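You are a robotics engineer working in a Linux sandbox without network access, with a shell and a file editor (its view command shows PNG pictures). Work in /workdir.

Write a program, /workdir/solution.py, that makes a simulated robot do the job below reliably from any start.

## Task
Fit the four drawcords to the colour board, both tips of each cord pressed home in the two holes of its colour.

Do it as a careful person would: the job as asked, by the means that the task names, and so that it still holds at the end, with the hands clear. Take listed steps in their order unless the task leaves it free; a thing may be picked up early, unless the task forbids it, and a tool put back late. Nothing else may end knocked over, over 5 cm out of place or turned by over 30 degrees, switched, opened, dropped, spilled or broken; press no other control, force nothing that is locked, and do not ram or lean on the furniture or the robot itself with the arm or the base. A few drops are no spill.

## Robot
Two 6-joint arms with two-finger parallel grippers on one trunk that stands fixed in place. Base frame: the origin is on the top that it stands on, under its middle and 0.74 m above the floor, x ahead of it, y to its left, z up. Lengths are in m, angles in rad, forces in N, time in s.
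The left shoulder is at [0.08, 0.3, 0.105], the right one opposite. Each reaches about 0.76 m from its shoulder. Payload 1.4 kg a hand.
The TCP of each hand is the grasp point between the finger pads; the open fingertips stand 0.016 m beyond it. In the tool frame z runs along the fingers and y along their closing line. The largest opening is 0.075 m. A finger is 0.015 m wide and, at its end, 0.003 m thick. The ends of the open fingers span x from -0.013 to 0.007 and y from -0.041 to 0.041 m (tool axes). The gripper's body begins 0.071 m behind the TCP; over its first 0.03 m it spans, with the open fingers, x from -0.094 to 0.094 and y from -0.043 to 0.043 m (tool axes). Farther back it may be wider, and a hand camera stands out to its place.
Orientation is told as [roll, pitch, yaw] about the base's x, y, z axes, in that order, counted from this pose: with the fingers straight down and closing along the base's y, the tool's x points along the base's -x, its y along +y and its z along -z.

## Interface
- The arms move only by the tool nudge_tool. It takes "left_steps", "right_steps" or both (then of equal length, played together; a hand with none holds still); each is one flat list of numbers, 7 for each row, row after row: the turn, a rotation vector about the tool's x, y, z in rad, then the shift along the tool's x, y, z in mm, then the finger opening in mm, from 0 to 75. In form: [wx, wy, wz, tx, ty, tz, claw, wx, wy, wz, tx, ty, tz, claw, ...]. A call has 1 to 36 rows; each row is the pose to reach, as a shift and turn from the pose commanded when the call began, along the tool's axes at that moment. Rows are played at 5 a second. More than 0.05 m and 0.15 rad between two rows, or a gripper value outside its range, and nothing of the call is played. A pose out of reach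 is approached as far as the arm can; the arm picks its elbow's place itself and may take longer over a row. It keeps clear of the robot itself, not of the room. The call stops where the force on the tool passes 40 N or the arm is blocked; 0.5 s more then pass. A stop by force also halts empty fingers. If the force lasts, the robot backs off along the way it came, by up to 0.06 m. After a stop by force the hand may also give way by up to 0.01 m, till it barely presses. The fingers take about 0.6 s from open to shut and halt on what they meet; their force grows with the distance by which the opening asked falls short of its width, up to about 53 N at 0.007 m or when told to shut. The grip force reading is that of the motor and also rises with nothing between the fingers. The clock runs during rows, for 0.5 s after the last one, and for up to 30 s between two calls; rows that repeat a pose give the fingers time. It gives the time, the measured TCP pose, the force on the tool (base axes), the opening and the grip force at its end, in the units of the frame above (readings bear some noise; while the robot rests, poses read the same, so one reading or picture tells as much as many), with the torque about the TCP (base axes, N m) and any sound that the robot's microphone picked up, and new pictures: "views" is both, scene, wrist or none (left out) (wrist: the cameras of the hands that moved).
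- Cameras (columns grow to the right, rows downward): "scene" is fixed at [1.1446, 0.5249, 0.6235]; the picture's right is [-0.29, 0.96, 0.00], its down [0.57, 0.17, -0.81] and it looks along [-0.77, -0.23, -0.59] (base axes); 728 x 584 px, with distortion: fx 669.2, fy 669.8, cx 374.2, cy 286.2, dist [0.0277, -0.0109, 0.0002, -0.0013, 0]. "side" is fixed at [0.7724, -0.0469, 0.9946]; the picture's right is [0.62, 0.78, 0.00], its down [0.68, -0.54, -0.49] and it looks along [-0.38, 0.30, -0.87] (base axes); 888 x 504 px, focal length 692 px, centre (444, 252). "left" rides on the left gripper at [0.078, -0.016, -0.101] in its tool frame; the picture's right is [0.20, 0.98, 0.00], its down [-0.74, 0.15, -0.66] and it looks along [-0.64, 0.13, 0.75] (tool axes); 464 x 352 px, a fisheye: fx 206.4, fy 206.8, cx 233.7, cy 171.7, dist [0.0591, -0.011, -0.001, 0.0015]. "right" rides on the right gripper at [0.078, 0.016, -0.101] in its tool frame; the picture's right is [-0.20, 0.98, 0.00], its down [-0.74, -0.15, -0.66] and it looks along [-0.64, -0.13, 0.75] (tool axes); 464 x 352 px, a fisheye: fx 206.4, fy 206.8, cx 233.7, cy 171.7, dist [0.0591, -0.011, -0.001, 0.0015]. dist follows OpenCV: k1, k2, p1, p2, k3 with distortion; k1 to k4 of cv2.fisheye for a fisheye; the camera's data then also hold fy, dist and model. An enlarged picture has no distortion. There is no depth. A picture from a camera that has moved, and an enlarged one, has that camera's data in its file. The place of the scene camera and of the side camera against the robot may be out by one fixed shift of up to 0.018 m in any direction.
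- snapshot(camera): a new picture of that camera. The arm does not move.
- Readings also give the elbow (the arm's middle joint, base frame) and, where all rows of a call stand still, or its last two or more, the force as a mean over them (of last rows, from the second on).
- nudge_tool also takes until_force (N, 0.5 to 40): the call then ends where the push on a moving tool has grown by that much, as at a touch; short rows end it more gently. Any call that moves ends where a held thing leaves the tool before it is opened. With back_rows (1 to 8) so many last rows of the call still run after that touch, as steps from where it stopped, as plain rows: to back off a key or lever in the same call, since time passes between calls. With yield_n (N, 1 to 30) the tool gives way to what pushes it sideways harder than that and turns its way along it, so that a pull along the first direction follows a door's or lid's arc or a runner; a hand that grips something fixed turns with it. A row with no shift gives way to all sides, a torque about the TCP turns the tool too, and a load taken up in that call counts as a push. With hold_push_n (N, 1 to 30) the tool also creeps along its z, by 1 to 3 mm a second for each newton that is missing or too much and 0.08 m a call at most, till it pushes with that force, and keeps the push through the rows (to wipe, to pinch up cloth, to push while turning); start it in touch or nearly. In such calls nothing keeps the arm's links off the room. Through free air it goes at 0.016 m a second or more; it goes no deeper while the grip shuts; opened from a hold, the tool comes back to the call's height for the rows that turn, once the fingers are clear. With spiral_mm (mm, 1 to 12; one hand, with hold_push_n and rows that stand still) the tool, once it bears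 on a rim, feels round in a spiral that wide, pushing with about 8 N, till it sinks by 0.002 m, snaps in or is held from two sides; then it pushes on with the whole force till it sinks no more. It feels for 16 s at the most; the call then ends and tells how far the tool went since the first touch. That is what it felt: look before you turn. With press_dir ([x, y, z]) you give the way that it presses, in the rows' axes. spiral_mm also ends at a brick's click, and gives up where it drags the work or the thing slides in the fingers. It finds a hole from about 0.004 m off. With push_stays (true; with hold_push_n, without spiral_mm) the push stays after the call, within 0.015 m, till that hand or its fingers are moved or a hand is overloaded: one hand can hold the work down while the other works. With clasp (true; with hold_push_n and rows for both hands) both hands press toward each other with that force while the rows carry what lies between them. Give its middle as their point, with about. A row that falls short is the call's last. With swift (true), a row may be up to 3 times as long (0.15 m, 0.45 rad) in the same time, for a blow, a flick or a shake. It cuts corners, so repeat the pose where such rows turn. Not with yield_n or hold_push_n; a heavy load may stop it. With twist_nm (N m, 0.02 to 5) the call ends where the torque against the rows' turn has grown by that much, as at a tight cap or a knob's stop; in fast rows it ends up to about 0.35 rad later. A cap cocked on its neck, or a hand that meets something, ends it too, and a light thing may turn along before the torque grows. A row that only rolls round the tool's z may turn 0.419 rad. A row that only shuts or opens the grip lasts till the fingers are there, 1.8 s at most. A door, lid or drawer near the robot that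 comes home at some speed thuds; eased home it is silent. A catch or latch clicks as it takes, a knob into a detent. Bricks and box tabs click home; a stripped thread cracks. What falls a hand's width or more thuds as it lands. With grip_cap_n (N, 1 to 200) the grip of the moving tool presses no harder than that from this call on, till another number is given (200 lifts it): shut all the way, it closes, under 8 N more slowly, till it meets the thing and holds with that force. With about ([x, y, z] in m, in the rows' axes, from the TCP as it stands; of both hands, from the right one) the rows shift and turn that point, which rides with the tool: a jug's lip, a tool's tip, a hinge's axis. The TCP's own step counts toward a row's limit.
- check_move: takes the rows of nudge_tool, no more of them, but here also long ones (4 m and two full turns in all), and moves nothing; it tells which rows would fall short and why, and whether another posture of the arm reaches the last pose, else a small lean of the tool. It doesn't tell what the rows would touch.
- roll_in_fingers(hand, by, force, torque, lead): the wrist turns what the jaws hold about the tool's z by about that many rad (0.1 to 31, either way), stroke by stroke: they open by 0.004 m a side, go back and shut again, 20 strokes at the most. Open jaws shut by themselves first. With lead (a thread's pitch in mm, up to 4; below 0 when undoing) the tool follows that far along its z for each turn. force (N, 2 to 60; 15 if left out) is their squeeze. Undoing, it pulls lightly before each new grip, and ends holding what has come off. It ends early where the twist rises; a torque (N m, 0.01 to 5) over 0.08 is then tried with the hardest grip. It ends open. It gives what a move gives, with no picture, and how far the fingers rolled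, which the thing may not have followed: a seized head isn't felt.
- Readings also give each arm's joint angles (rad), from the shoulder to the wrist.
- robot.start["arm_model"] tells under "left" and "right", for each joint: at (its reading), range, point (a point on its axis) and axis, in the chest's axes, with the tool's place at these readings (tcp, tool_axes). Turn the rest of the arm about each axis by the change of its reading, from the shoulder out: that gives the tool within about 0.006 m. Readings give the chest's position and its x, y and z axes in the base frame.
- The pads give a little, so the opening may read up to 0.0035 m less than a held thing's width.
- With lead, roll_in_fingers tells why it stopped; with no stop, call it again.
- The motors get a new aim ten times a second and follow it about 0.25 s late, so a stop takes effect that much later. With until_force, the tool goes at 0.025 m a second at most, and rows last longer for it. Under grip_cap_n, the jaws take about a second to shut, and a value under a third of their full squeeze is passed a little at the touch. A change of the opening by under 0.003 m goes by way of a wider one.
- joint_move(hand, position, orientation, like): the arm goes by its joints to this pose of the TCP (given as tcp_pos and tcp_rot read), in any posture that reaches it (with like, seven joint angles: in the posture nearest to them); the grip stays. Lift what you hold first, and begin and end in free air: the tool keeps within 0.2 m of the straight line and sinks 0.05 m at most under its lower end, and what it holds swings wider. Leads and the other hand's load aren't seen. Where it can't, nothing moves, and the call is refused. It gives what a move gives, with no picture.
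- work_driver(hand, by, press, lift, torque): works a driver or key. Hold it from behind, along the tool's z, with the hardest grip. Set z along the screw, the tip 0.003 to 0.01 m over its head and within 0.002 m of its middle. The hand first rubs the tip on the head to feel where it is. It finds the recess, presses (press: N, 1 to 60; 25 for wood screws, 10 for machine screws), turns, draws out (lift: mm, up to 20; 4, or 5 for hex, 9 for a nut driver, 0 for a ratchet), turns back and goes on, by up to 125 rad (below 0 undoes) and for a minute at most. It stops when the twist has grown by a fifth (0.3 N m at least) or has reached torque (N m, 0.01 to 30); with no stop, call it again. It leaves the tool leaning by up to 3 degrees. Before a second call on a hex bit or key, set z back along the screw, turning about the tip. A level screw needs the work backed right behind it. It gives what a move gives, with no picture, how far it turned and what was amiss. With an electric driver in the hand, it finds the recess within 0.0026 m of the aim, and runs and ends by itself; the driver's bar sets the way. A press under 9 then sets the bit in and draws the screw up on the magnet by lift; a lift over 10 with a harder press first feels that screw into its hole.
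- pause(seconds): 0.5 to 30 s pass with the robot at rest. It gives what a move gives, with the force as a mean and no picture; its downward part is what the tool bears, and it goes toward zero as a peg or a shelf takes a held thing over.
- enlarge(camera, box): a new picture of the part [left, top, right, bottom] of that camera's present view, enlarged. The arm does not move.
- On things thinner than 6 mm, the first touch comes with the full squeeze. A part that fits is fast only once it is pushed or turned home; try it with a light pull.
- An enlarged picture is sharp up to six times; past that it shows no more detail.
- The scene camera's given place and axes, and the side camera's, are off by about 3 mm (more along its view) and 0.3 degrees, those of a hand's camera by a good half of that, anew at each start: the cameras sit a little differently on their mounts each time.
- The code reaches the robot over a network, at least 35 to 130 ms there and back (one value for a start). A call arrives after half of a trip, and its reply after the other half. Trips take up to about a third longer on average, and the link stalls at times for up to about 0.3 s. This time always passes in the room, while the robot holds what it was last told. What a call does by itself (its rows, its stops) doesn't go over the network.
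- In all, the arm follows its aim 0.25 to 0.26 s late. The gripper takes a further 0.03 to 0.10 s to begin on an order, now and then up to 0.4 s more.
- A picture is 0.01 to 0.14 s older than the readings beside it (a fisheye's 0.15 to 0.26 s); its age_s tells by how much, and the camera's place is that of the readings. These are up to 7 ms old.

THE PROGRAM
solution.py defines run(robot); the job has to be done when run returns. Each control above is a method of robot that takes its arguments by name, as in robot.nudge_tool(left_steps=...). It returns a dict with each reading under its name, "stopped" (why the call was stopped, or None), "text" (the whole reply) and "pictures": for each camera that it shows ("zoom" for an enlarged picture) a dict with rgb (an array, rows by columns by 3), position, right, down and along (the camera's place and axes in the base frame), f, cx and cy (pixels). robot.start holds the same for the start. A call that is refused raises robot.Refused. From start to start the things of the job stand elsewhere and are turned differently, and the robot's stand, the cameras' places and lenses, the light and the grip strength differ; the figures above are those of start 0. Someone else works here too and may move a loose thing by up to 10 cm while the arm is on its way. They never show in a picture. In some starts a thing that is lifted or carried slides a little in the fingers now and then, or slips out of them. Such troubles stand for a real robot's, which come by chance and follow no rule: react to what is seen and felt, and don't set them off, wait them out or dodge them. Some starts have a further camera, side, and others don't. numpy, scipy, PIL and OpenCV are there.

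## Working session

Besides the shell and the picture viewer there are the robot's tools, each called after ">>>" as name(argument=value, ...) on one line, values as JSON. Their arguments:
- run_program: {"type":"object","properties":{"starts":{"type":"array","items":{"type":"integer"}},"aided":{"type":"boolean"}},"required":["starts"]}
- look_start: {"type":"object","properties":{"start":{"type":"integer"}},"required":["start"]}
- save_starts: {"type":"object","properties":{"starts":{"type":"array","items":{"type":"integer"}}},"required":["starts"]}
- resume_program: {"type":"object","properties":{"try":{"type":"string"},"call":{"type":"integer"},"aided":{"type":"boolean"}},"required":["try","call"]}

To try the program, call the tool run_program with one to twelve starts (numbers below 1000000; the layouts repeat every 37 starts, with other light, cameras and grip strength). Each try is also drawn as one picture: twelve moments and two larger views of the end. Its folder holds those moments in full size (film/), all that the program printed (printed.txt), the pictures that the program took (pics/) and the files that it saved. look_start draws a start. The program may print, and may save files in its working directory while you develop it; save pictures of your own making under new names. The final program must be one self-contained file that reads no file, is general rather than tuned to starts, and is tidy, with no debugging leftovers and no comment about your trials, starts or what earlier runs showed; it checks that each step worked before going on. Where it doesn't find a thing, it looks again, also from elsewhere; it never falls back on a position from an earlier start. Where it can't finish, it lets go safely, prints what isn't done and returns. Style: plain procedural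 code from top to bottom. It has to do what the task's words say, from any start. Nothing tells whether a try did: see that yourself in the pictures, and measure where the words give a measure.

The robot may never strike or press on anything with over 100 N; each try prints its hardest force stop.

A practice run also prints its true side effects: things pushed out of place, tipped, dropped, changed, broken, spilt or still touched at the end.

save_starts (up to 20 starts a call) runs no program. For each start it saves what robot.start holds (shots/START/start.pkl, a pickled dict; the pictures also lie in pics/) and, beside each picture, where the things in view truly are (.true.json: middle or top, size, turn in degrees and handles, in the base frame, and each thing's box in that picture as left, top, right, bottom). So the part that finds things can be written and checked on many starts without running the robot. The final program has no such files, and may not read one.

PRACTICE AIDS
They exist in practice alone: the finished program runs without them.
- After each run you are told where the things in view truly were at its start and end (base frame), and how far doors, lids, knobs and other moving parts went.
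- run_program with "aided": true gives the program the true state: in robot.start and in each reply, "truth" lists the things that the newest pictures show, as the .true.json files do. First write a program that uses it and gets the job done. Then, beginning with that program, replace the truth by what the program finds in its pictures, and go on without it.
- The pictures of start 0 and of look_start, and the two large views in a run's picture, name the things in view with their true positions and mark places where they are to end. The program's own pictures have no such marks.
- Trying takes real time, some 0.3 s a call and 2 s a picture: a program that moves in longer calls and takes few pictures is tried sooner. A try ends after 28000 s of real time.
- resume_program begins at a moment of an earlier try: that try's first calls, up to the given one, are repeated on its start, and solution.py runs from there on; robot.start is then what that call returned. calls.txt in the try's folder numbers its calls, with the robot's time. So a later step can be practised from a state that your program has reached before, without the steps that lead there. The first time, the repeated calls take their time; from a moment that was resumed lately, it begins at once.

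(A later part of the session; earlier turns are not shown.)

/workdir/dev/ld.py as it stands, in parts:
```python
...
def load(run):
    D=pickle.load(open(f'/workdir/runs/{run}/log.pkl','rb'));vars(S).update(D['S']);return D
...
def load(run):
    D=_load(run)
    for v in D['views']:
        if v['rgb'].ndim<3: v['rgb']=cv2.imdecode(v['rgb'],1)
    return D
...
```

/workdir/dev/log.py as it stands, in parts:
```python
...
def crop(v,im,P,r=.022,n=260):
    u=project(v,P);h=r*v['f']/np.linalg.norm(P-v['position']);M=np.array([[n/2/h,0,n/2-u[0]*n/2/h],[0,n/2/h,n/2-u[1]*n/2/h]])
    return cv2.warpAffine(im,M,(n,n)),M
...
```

View /workdir/viz/end039b.png

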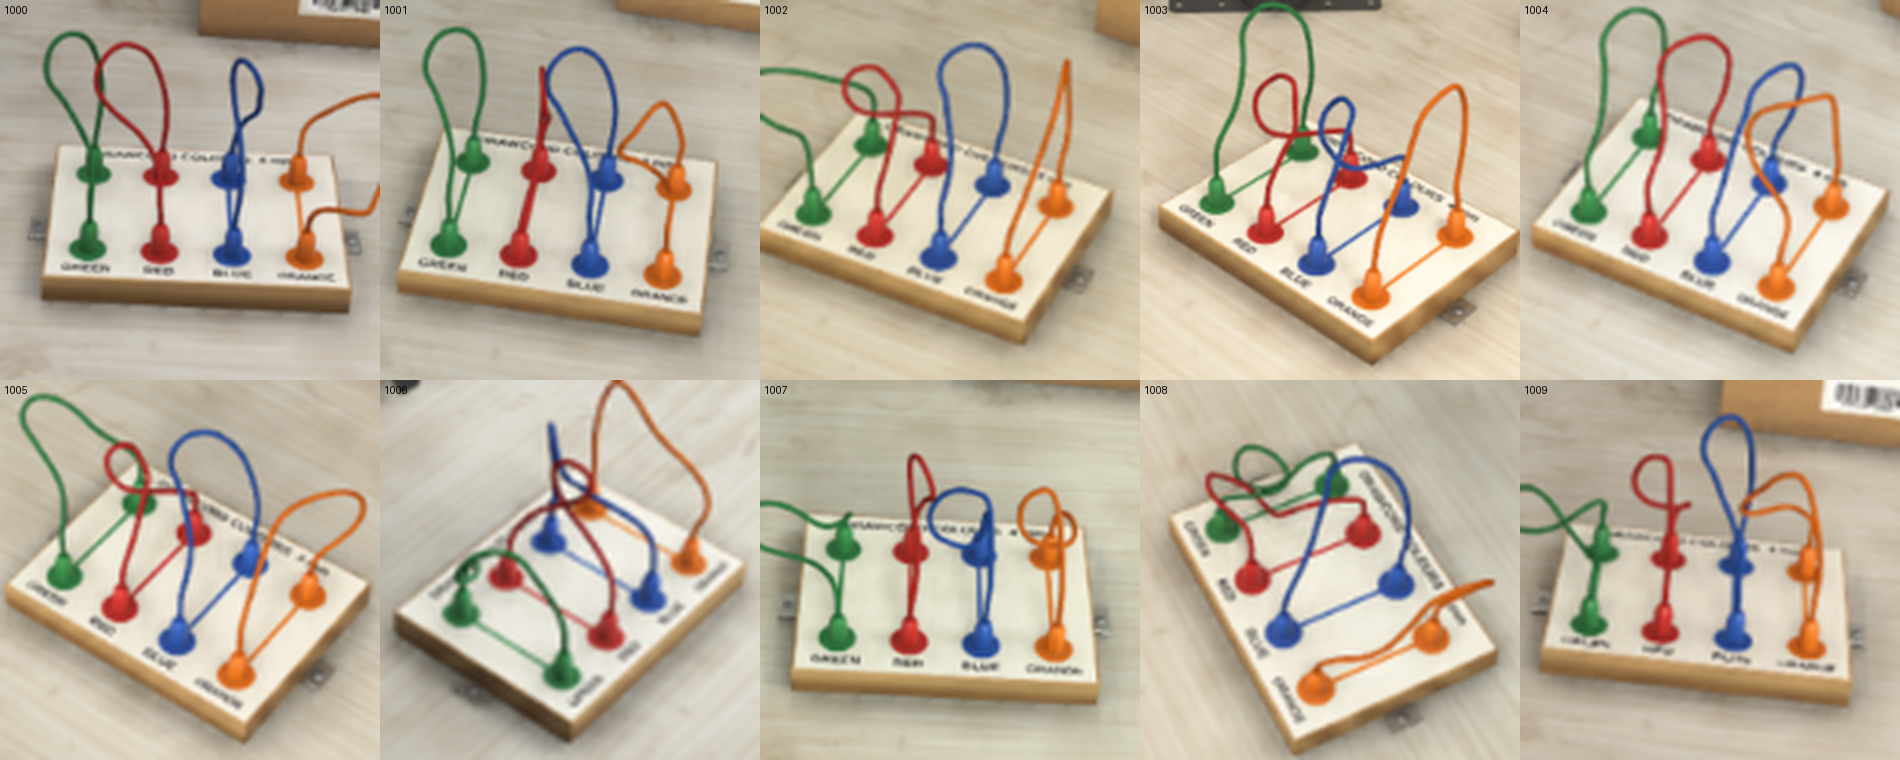

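```bash
cd /workdir; cat dev/e12.py | head -70; python - <<'E'
import pickle,glob
for f in sorted(glob.glob('runs/038_*/log.pkl'))[:1]:
    L=pickle.load(open(f,'rb'))
    print(type(L),len(L))
    x=L[-1] if isinstance(L,list) else L
    print(str(x)[:1800])
E
```

```text
CAP=900
<class 'dict'> 4
{'log': [{'kind': 'move', 'n': 2, 'q0': array([0.009, 0.436, 1.354, 1.363, 1.56 , 0.012]), 'c0': array([0.009, 0.436, 1.354, 1.363, 1.56 , 0.012]), 'q': array([0.012, 0.173, 1.454, 1.23 , 1.566, 0.019]), 'c': array([0.0151381 , 0.1514938 , 1.46909167, 1.21842017, 1.57344813,
       0.02625156]), 'F': [4.0, 0.6, 2.4], 'T': [-0.01, 0.07, -0.06], 't': 1.5, 'o': 0.0242}, {'kind': 'move', 'n': 3, 'q0': array([0.012, 0.173, 1.454, 1.23 , 1.566, 0.019]), 'c0': array([0.0151381 , 0.1514938 , 1.46909167, 1.21842017, 1.57344813,
       0.02625156]), 'q': array([-0.148,  0.218,  1.395,  1.274,  1.574, -0.002]), 'c': array([-0.15595107,  0.22313199,  1.38897348,  1.28162331,  1.57982842,
       -0.00995612]), 'F': [-2.1, -1.2, -0.9], 'T': [-0.04, 0.0, 0.03], 't': 3.2, 'o': 0.0242}, {'kind': 'move', 'n': 5, 'q0': array([-0.148,  0.218,  1.395,  1.274,  1.574, -0.002]), 'c0': array([-0.15595107,  0.22313199,  1.38897348,  1.28162331,  1.57982842,
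       -0.00995612]), 'q': array([ 0.302,  0.176,  1.452,  1.295,  1.492, -0.335]), 'c': array([ 0.30326126,  0.16030669,  1.46186967,  1.30221735,  1.48580618,
       -0.34637953]), 'F': [2.6, -0.9, 1.4], 'T': [0.03, 0.0, 0.02], 't': 6.3, 'o': 0.0242}, {'kind': 'move', 'n': 11, 'q0': array([ 0.302,  0.176,  1.452,  1.295,  1.492, -0.335]), 'c0': array([ 0.30326126,  0.16030669,  1.46186967,  1.30221735,  1.48580618,
       -0.34637953]), 'q': array([ 0.358,  0.236,  1.887,  1.066,  2.464, -1.475]), 'c': array([ 0.36324709,  0.24657131,  1.8943907 ,  1.0581242 ,  2.47663515,
       -1.47934394]), 'F': [-0.5, 1.3, 1.9], 'T': [-0.05, 0.03, -0.01], 't': 11.5, 'o': 0.0242}, {'kind': 'move', 'n': 13, 'q0': array([ 0.358,  0.236,  1.887,  1.066,  2.464, -1.475]), 'c0': array([ 0.36324709,  0.24657131,  1.8943907 ,  1.0581242 ,  2.47663515,
       
```

```bash
cd /workdir; grep -n "^def " solution.py | awk -F'[ (:]' '{printf "%s:%s ", $1,$3}'; echo; sed -n '/^def fit_cord/,$p' solution.py | head -220
```

```text
64:unit 68:apply 72:rotation 76:rotvec 80:turn 86:heading 90:leaning 95:laying 100:bow 106:combinations 112:chain 124:jacobian 129:load_arm 148:errors 155:tool_pose 162:camera_pose 168:hand 172:motor_angles 192:spare 197:outward 206:camera_axes 210:project 229:rays 241:sample 245:make_view 264:enlarged 280:without_arm 293:ring_scores 303:search_board 320:ring_edges 342:fit_to_board 387:calibrate 405:hand_view 430:fixed_views 451:table_grid 456:cell 461:distance_to 465:surface 469:chart_table 492:hand_parts 504:hand_distances 516:guess_shape 525:clearances 549:note 557:play 585:go 599:straight 605:glide 613:creep 623:within_range 627:reaching 636:resync 648:travel 673:set_fingers 681:outlines 696:colour_mask 709:blurred 714:behind_board 721:silhouette 735:ground_gap 746:resting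 752:lying_flat 756:near_to 761:fit_tip 797:convincing 801:seen_in_depth 807:find_tips 832:find_board 845:survey 868:begin 879:free_holes 883:lane 893:places_round 898:close_views 906:viewpoint 920:stand_back 926:chart_cords 939:overview 950:other_cords 954:lies_on_board 959:length_needed 965:trace_cords 990:look_round 1004:examine 1029:find_second_tip 1042:locate 1075:stands 1079:slant_of 1084:fingertip_gap 1090:grip_place 1097:grips 1131:seating_grip 1139:upright_grip 1152:look_again 1175:neck 1180:in_hand 1186:take 1218:still_held 1222:ease 1226:let_go 1234:shed_cord 1243:lift 1250:cord_pieces 1263:lying_pieces 1270:turned_over 1277:laying_way 1286:lay_out 1320:lay_down 1328:put_down 1341:crowded 1346:shift_cord 1378:pin_of 1382:pin_place 1387:hand_for 1392:bring_pin 1396:seating_pose 1414:beside_hole 1418:over_hole 1423:draw_in 1437:push 1446:aim 1455:look_in_hand 1472:feel_board 1483:sweep_round 1491:press_home 1510:seat 1533:fit_first 1546:swing_to 1564:resting_pose 1580:lay_in_lane 1592:moving_grip 1604:fit_second 1617:take_seated 1630:pull_out 1646:seat_anew 1657:press_again 1669:lean_away 1692:clear_holes 1707:start_cord 1733:finish_cord 1750:fit_cord 1774:rise_of 1785:check_board 1811:fit_all 1826:run 
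def fit_cord(colour):
    """Work on one cord until both its tips are in, or until no way is left.

    If the second tip cannot be had, the first is drawn out and put back turned, so that the cord falls another way.
    """
    misses = 0
    for _ in range(18):
        holes = free_holes(colour)
        if not holes:
            return
        if len(holes) == 2:
            got_on = start_cord(colour, misses)
            if got_on is None:
                return
        else:
            got_on = finish_cord(colour, holes[0], misses > 1) if misses < 4 else None
            if got_on is None:
                held = pull_out(holes[0] ^ 1, 65 * DEG)
                got_on = bool(held) and fit_first(held)
        misses = 0 if got_on else misses + 1
        if S.popped:
            return


def rise_of(hole, views):
    """How much higher the views show a hole's tip to stand than one that is pressed home; infinite if it is not in the hole."""
    colour, home = hole // 2, HOLES[hole] + UP * SHOULDER
    stay = near_to(home, -UP, .003, .05)
    tip = fit_tip(views, colour, home, -UP, lambda centres, axes: stay(centres, axes) + 200 * np.maximum(home[2] - .0005 - centres[:, 2], 0))
    mouth = HOLES[hole] + np.concatenate([heading(np.arange(8) * np.pi / 4) * radius for radius in (.001, .003)])
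    hidden = max((sample(view['label'], project(view, mouth), 0) == colour + 1).mean() for view in views)
    there = hidden > .85 and tip.bare.max() < .2 and (abs(tip.centre - home) < .0035).all()
    return tip.centre[2] - home[2] if there else np.inf


def check_board():
    """Look at every tip that was heard to snap in: one that is out counts as loose again, one that stands proud is pressed anew.

    If that does not help, a cord may be pinched under it, and it is seated anew.
    """
    while True:
        S.popped, S.proud = False, {}
        views = look_round(UP * .03)[1]
        for hole in sorted(S.seated):
            S.seated.remove(hole)
            rise = rise_of(hole, views)
            if rise < np.inf:
                S.seated.add(hole)
            if PROUD < rise < np.inf:
                S.proud[hole] = rise
        S.shapes = {colour: shape for colour, shape in S.shapes.items() if len(free_holes(colour)) < 2}
        hole = next((hole for hole in S.proud if S.pressed.count(hole) < 3), None)
        if hole is None:
            return
        S.pressed.append(hole)
        if S.pressed.count(hole) == 2:
            seat_anew(hole)
        else:
            press_again(hole, S.proud[hole])


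def fit_all():
    """Fit one cord after another, and check the whole board after each."""
    failures = [0] * 4
    for _ in range(20):
        # The hand leans toward the board's green end when it presses, so the far colours go first.
        waiting = [colour for colour in (3, 2, 1, 0) if free_holes(colour) and failures[colour] < 4]
        if not waiting:
            break
        colour = min(waiting, key=lambda colour: failures[colour] // 2)
        fit_cord(colour)
        check_board()
        failures[colour] += bool(free_holes(colour))
    stand_back()


def run(robot):
    begin(robot)
    try:
        if find_board() and survey():
            fit_all()
        else:
            print('The colour board was not found.')
    except robot.Refused as refusal:
        print(f'The robot refused a call: {refusal}')
        robot.nudge_tool(left_steps=[0, 0, 0, 0, 0, 0, OPEN * 1000] * 4 + [0, 0, 0, 0, 0, -40, OPEN * 1000])
    for colour, name in enumerate(COLOURS):
        if free_holes(colour):
            print(f"Not done: {len(free_holes(colour))} of the {name} cord's tips are not in the board.")
    for hole in S.proud:
        print(f'Not done: a tip of the {COLOURS[hole // 2]} cord is in its hole but not pressed fully home.')
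    if len(S.seated) == len(HOLES) and not S.proud:
        print('Done: all four cords are fitted.')
```

```bash
cd /workdir; python - <<'E'
import pickle,glob
import numpy as np
L=pickle.load(open(sorted(glob.glob('runs/038_*/log.pkl'))[0],'rb'))
for k,v in L.items():
    print(k,type(v),len(v) if hasattr(v,'__len__') else '')
kinds={}
for e in L['log']:
    kinds.setdefault(e['kind'],e)
for k,e in kinds.items(): print(k,list(e))
for k in L:
    if k!='log': print(k,str(L[k])[:500])
E
sed -n '1472,1532p' solution.py; sed -n '549,584p' solution.py
```

```text
log <class 'list'> 322
views <class 'list'> 142
states <class 'list'> 18
S <class 'dict'> 33
move ['kind', 'n', 'q0', 'c0', 'q', 'c', 'F', 'T', 't', 'o']
views [{'position': array([-0.01648422, -0.90938487,  0.61526314]), 'right': array([0.6407, 0.7678, 0.    ]), 'down': array([ 0.3869, -0.3228, -0.8638]), 'along': array([-0.6632,  0.5534, -0.5039]), 'f': 3524.1, 'cx': 727.4, 'cy': -8.7, 'age_s': 0.077, 'rgb': array([255, 216, 255, ..., 163, 255, 217], shape=(92316,), dtype=uint8), 'camera': 'scene', 'doubt': np.float64(0.0008353328804098516), 'axes': array([[ 0.99570765,  0.04857725, -0.07878147],
       [ 0.09253049, -0.50322439,  0.8591876 ],
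      
states [{'n': 36, 'lying': [array([[ 0.108, -0.072,  0.002],
       [ 0.108, -0.069,  0.002],
       [ 0.108, -0.066,  0.002],
       ...,
       [ 0.159, -0.084,  0.002],
       [ 0.159, -0.081,  0.002],
       [ 0.159, -0.078,  0.002]], shape=(460, 3)), array([[-3.18000000e-01,  1.05000000e-01,  2.00000000e-03],
       [-3.18000000e-01,  1.08000000e-01,  2.00000000e-03],
       [-3.18000000e-01,  1.11000000e-01,  2.00000000e-03],
       [-3.18000000e-01,  1.14000000e-01,  2.00000000e-03],
       [-3.
S {'opening': 0.024, 'adrift': False, 'snapped': True, 'popped': False, 'calibration': array([-0.00103948,  0.01589405,  0.00214314, -0.00648344, -0.03440335,
       -0.06828825,  0.00906558, -0.01843867, -0.00574611, -0.00074143,
        0.01974232, -0.00798956,  0.00015153,  0.00021071, -0.00184964,
       -0.00564964, -0.00673773,  0.00015246, -0.00309141]), 'sights': [(array([-0.148,  0.218,  1.395,  1.274,  1.574, -0.002]), np.float64(-0.9900734410454193), array([-0.10851112,  0.08887379,  0.
def feel_board(held, place, R):
    """Touch the board with the pin, which tells how far out the pin stands."""
    aim(held, place, R, (.01,))
    for _ in range(2):
        depth = push(held, place, R, 5)
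        held.centre = held.centre + (UP * (depth - GIVE)) @ R
        if depth < .007:
            break
    bring_pin(held, place + UP * .006, R)


def sweep_round(held, hole, R):
    """Push any cord that lies by a hole aside with the pin."""
    t = np.linspace(0, 1, 25)[1:]
    way = HOLES[hole] + UP * .002 + heading(4 * np.pi * t) * np.minimum(.036 * t, .018)[:, None]
    aim(held, HOLES[hole], R, (.008, .003))
    go(reaching(hand_for(held, way, R), R), .3, 0)


def press_home(held, hole, R, offsets):
    """Try the pin at these offsets from where the hole is seen; once it sinks in, press till it snaps."""
    S.snapped = False
    for k, offset in enumerate(offsets):
        place = HOLES[hole] + offset
        if k == 0:
            bring_pin(held, place + UP * .008, R)
            hand_view()
        aim(held, place, R, (.006, .004, .003, .003, .003))
        for force in (5, 12, 18, 25):
            depth = push(held, place, R, force)
            if S.snapped or depth < GIVE + .0015:
                break
        if S.snapped or not still_held(held) or depth > GIVE + .0015:
            break
        bring_pin(held, place + UP * .005, R, rest=0)
    return S.snapped


def seat(held, hole, R):
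    """Seat a tip that is held near its hole; looks and feels anew after a miss."""
    ring = heading(np.arange(6) * 60 * DEG)
    for attempt, offsets in enumerate(([0], [0, *ring * .0022], [0, *ring * .004])):
        straight(over_hole(held, hole, R), R, .4, 0)
        if not still_held(held):
            return False
        feel_board(held, beside_hole(hole, R), R)
        look_in_hand(held)
        pose = still_held(held) and seating_pose(held, hole, R)
        if not pose:
            return False
        R = pose.R
        if hole in S.pressed or attempt == 2:
            sweep_round(held, hole, R)
        if press_home(held, hole, R, offsets):
            S.seated.add(hole)
            return True
        ease()
        bring_pin(held, pin_place(held) * [1, 1, 0] + UP * (BOARD_TOP + .012), R)
    return False


def note(reply):
    S.reply, S.q = reply, np.array(reply['left_joint angles'])[JOINTS]
    S.slack = np.tanh((S.command[0] - S.q[0]) / .003)
    heard = ' '.join(line for line in reply['text'].split('\n') if line.startswith('heard'))
    S.snapped = S.snapped or 'snap' in heard or 'click' in heard
    S.popped = S.popped or 'pop' in heard


def play(waypoints, pace=1., rest=2):
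    """Command the motors through these angles and rest there. Tells whether the arm went all the way."""
    path, last = [], S.command
    for q in waypoints:
        p, R, _, _ = chain(np.linspace(last, q, 9))
        rows = max(8 * np.linalg.norm(np.diff(p, axis=0), axis=1).max() / .04,
                   8 * np.linalg.norm(rotvec(R[1:] @ R[:-1].transpose(0, 2, 1)), axis=1).max() / .135,
                   abs(q - last).max() / .15)
        path += list(np.linspace(last, q, int(rows / pace) + 2)[1:])
        last = q
    path += [last] * rest
    for i in range(0, len(path), 36):
        part = np.array(path[i:i + 36])
        p0, R0, _, _ = chain(S.command)
        p, R, _, _ = chain(part)
        rows = np.c_[rotvec(R0.T @ R), (p - p0) @ R0 * 1000, np.full(len(part), S.opening * 1000)]
        S.command = part[-1]
        note(S.robot.nudge_tool(left_steps=rows.ravel().tolist()))
        if S.opening == PINCH and 'left the tool' in (S.reply['stopped'] or '') and S.reply['left_opening'] > PINCH + .0007:
            # A lightly pinched cord can read as lost while it still keeps the fingers apart.
            S.command, reached = S.q, i + np.linalg.norm(part - S.q, axis=1).argmin()
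            return reached + 1 == len(path) or play(path[reached + 1:], rest=0)
        if S.reply['stopped'] or 'out of reach' in S.reply['text']:
            S.command, S.adrift = S.q, True
            return False
    return True
```

```bash
cd /workdir; cat > dev/sheet_final.py <<'E'
import sys,glob,os
from PIL import Image, ImageDraw
d,cam,out=sys.argv[1:4]
lo,hi=(int(sys.argv[4]),int(sys.argv[5])) if len(sys.argv)>4 else (0,9999)
fs=[f for f in sorted(glob.glob(f'{d}/pics/*_{cam}.png')) if lo<=int(os.path.basename(f)[:3])<=hi]
n=len(fs); cols=int(sys.argv[6]) if len(sys.argv)>6 else 8
w=1900//cols; h=w*352//464
W=Image.new('RGB',(cols*w,((n+cols-1)//cols)*h))
for i,f in enumerate(fs):
    im=Image.open(f).convert('RGB')
    if cam=='left': im=im.crop((72,40,392,283))
    im=im.resize((w,h),Image.LANCZOS)
    dr=ImageDraw.Draw(im); dr.rectangle((0,0,26,12),fill=(0,0,0)); dr.text((2,1),os.path.basename(f)[:3],fill=(255,255,0))
    W.paste(im,((i%cols)*w,(i//cols)*h))
W.save(out); print(n,W.size)
E
for s in 1003 1008 1009 1000; do echo $s $(ls runs/039_start$s/pics | grep png | sed 's/^[0-9]*_//' | sort | uniq -c); done; python dev/sheet_final.py runs/039_start1008 left viz/s1008a.png 0 420 8; python dev/sheet_final.py runs/039_start1008 left viz/s1008b.png 421 999 8
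```

```text
1003 89 left.png 1 right.png 10 scene.png 9 side.png 184 zoom.png
1008 98 left.png 1 right.png 12 scene.png 11 side.png 159 zoom.png
1009 89 left.png 1 right.png 11 scene.png 10 side.png 200 zoom.png
1000 85 left.png 1 right.png 11 scene.png 10 side.png 141 zoom.png
45 (1896, 1074)
53 (1896, 1253)
```

View /workdir/viz/s1008a.png

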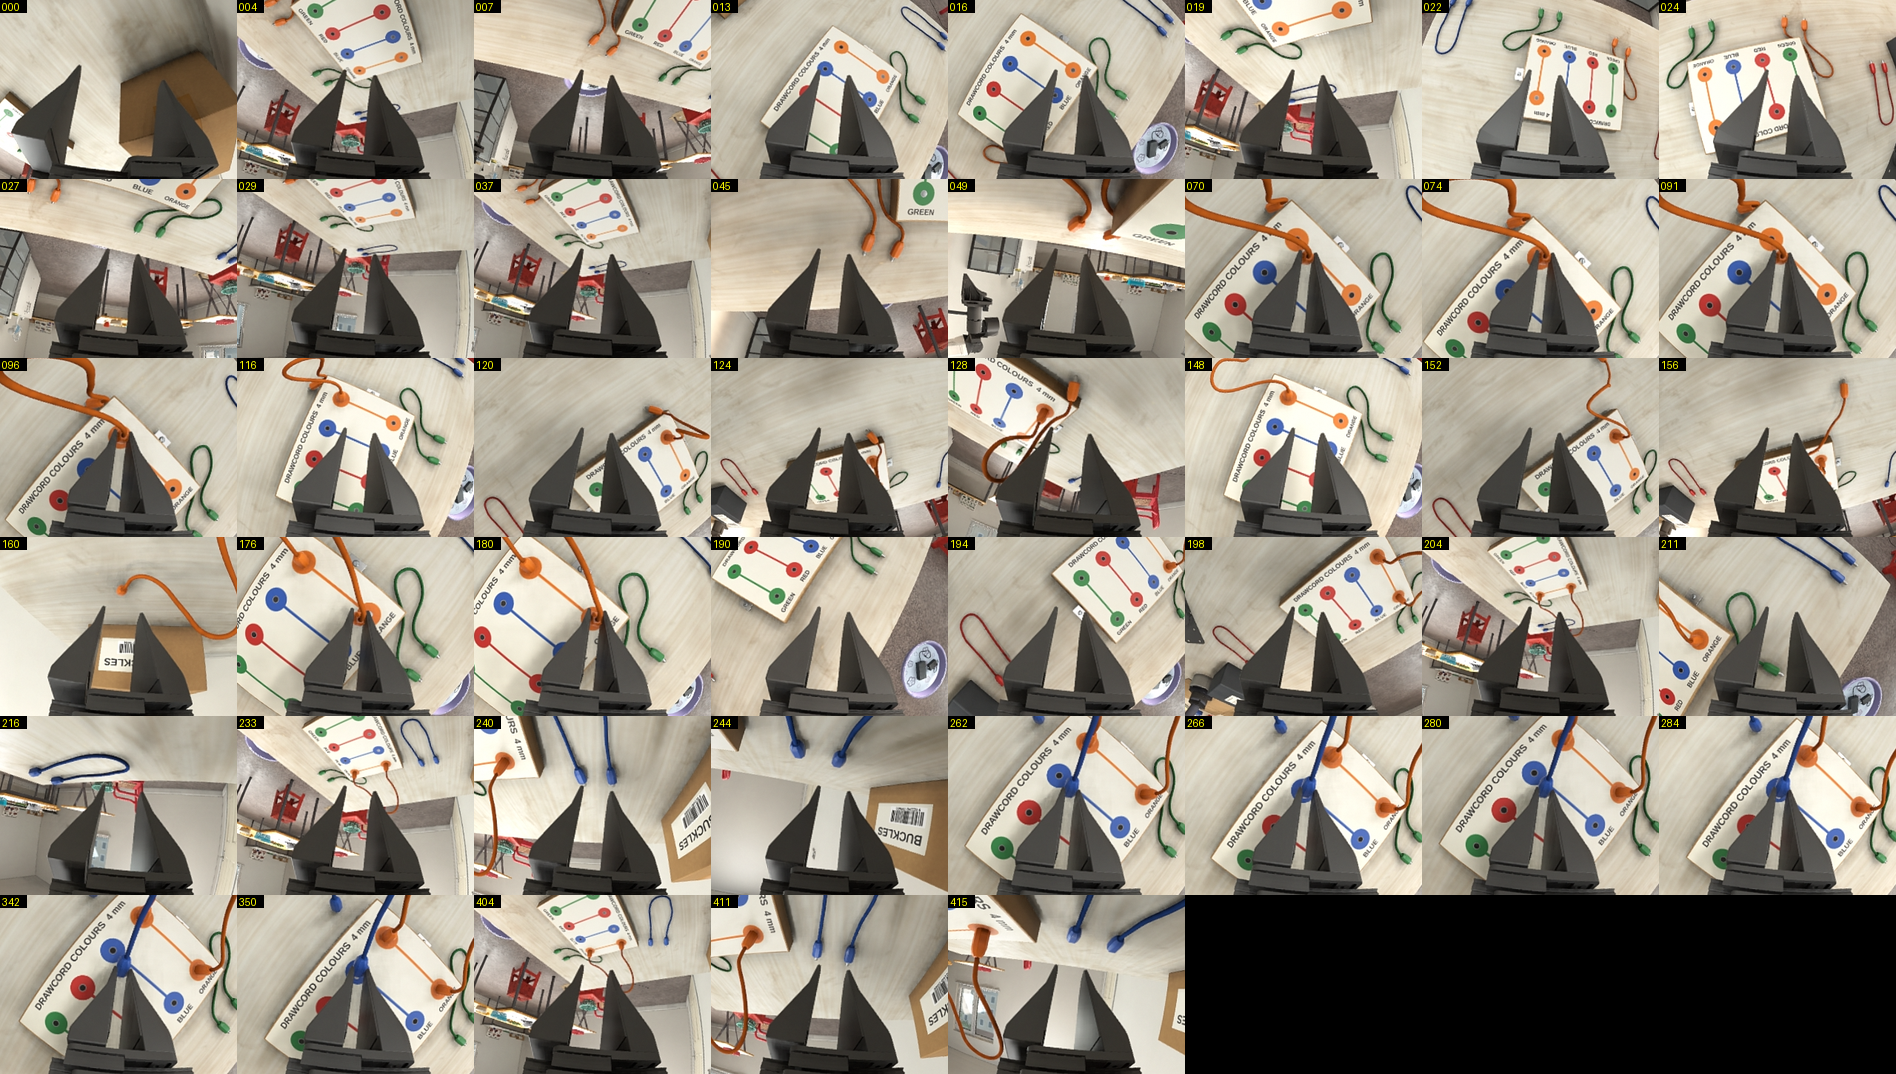

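View /workdir/viz/s1008b.png

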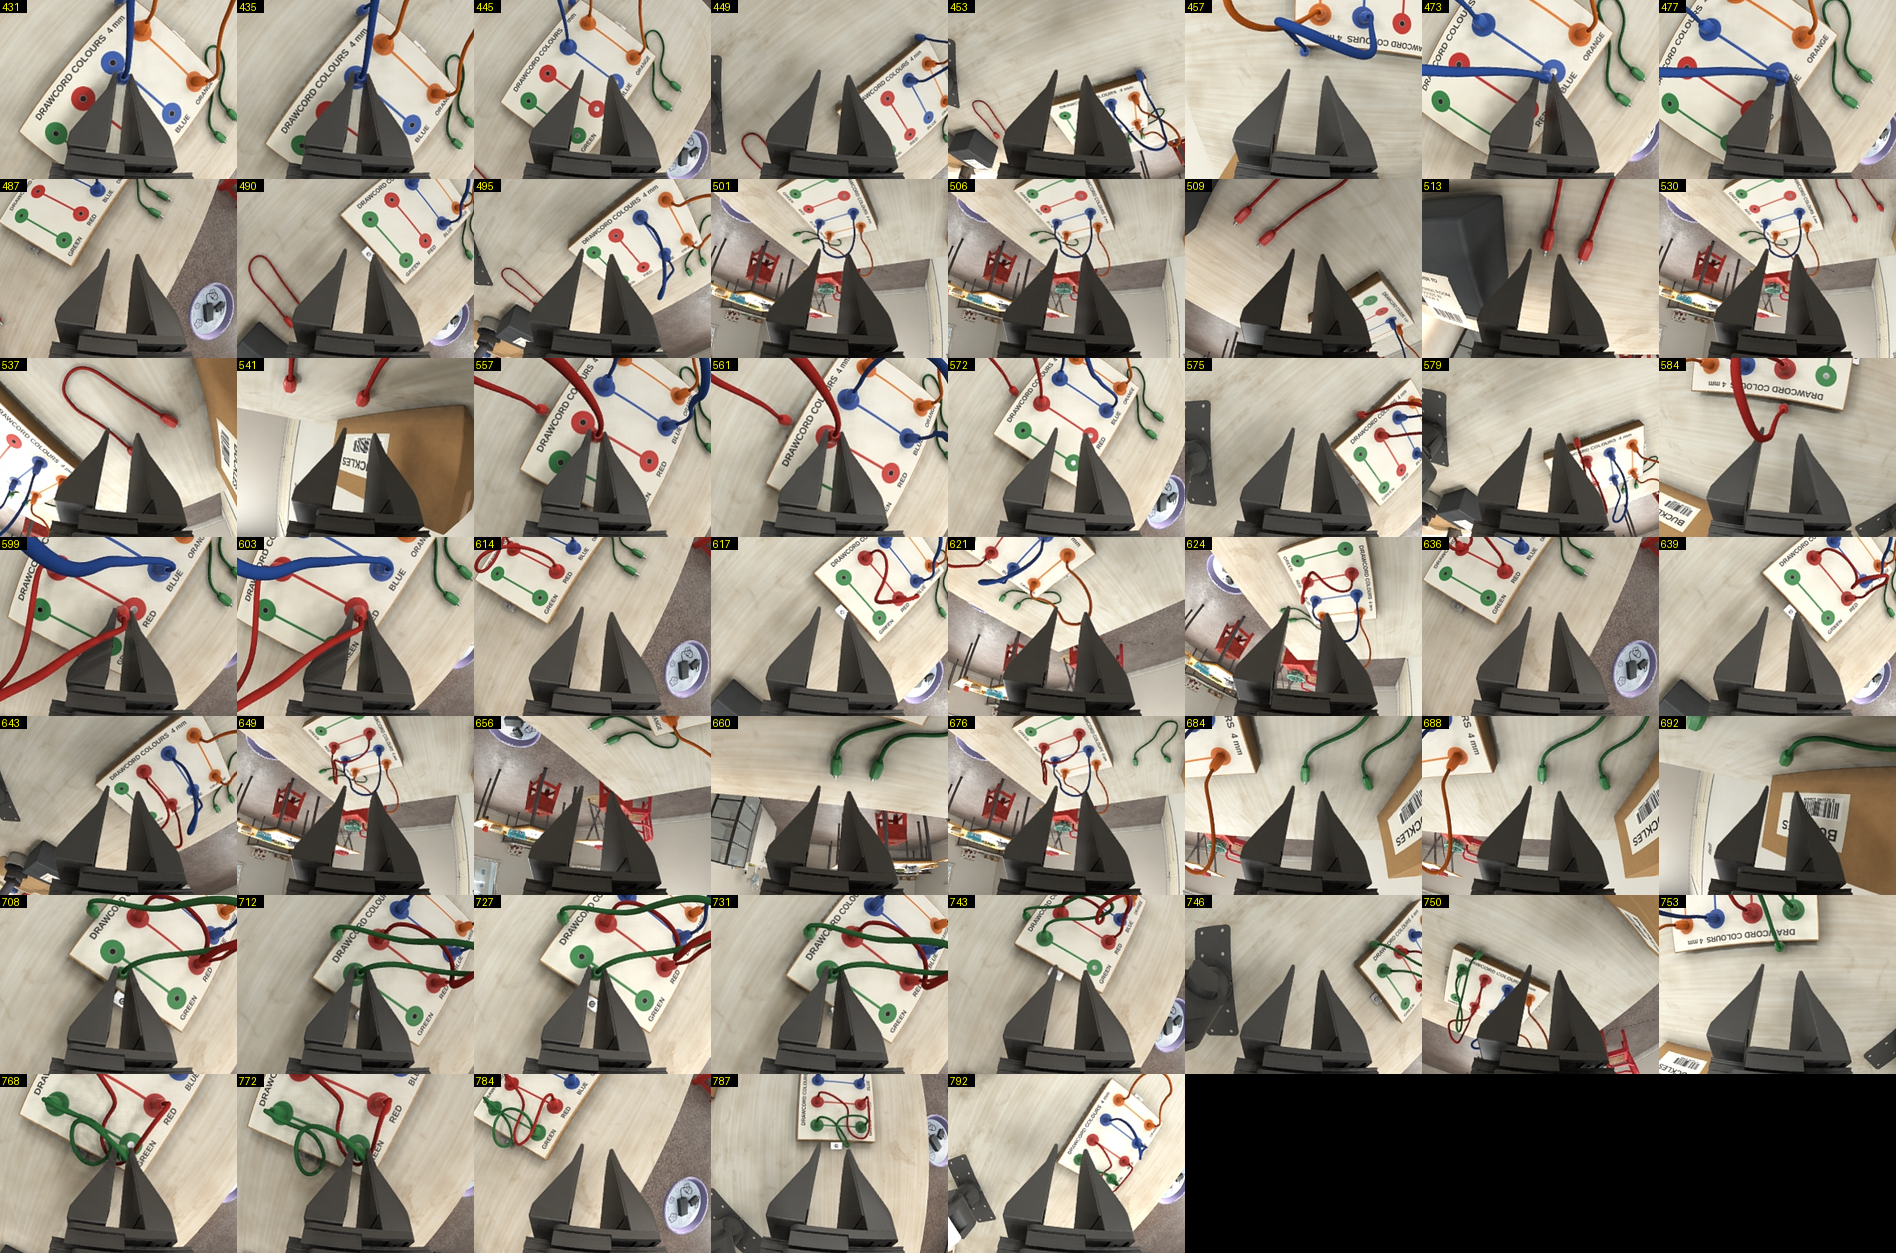

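```bash
cd /workdir; python dev/sheet_final.py runs/039_start1003 left viz/s1003.png 0 999 11; python dev/sheet_final.py runs/039_start1009 left viz/s1009.png 0 999 11
```

```text
89 (1892, 1170)
89 (1892, 1170)
```

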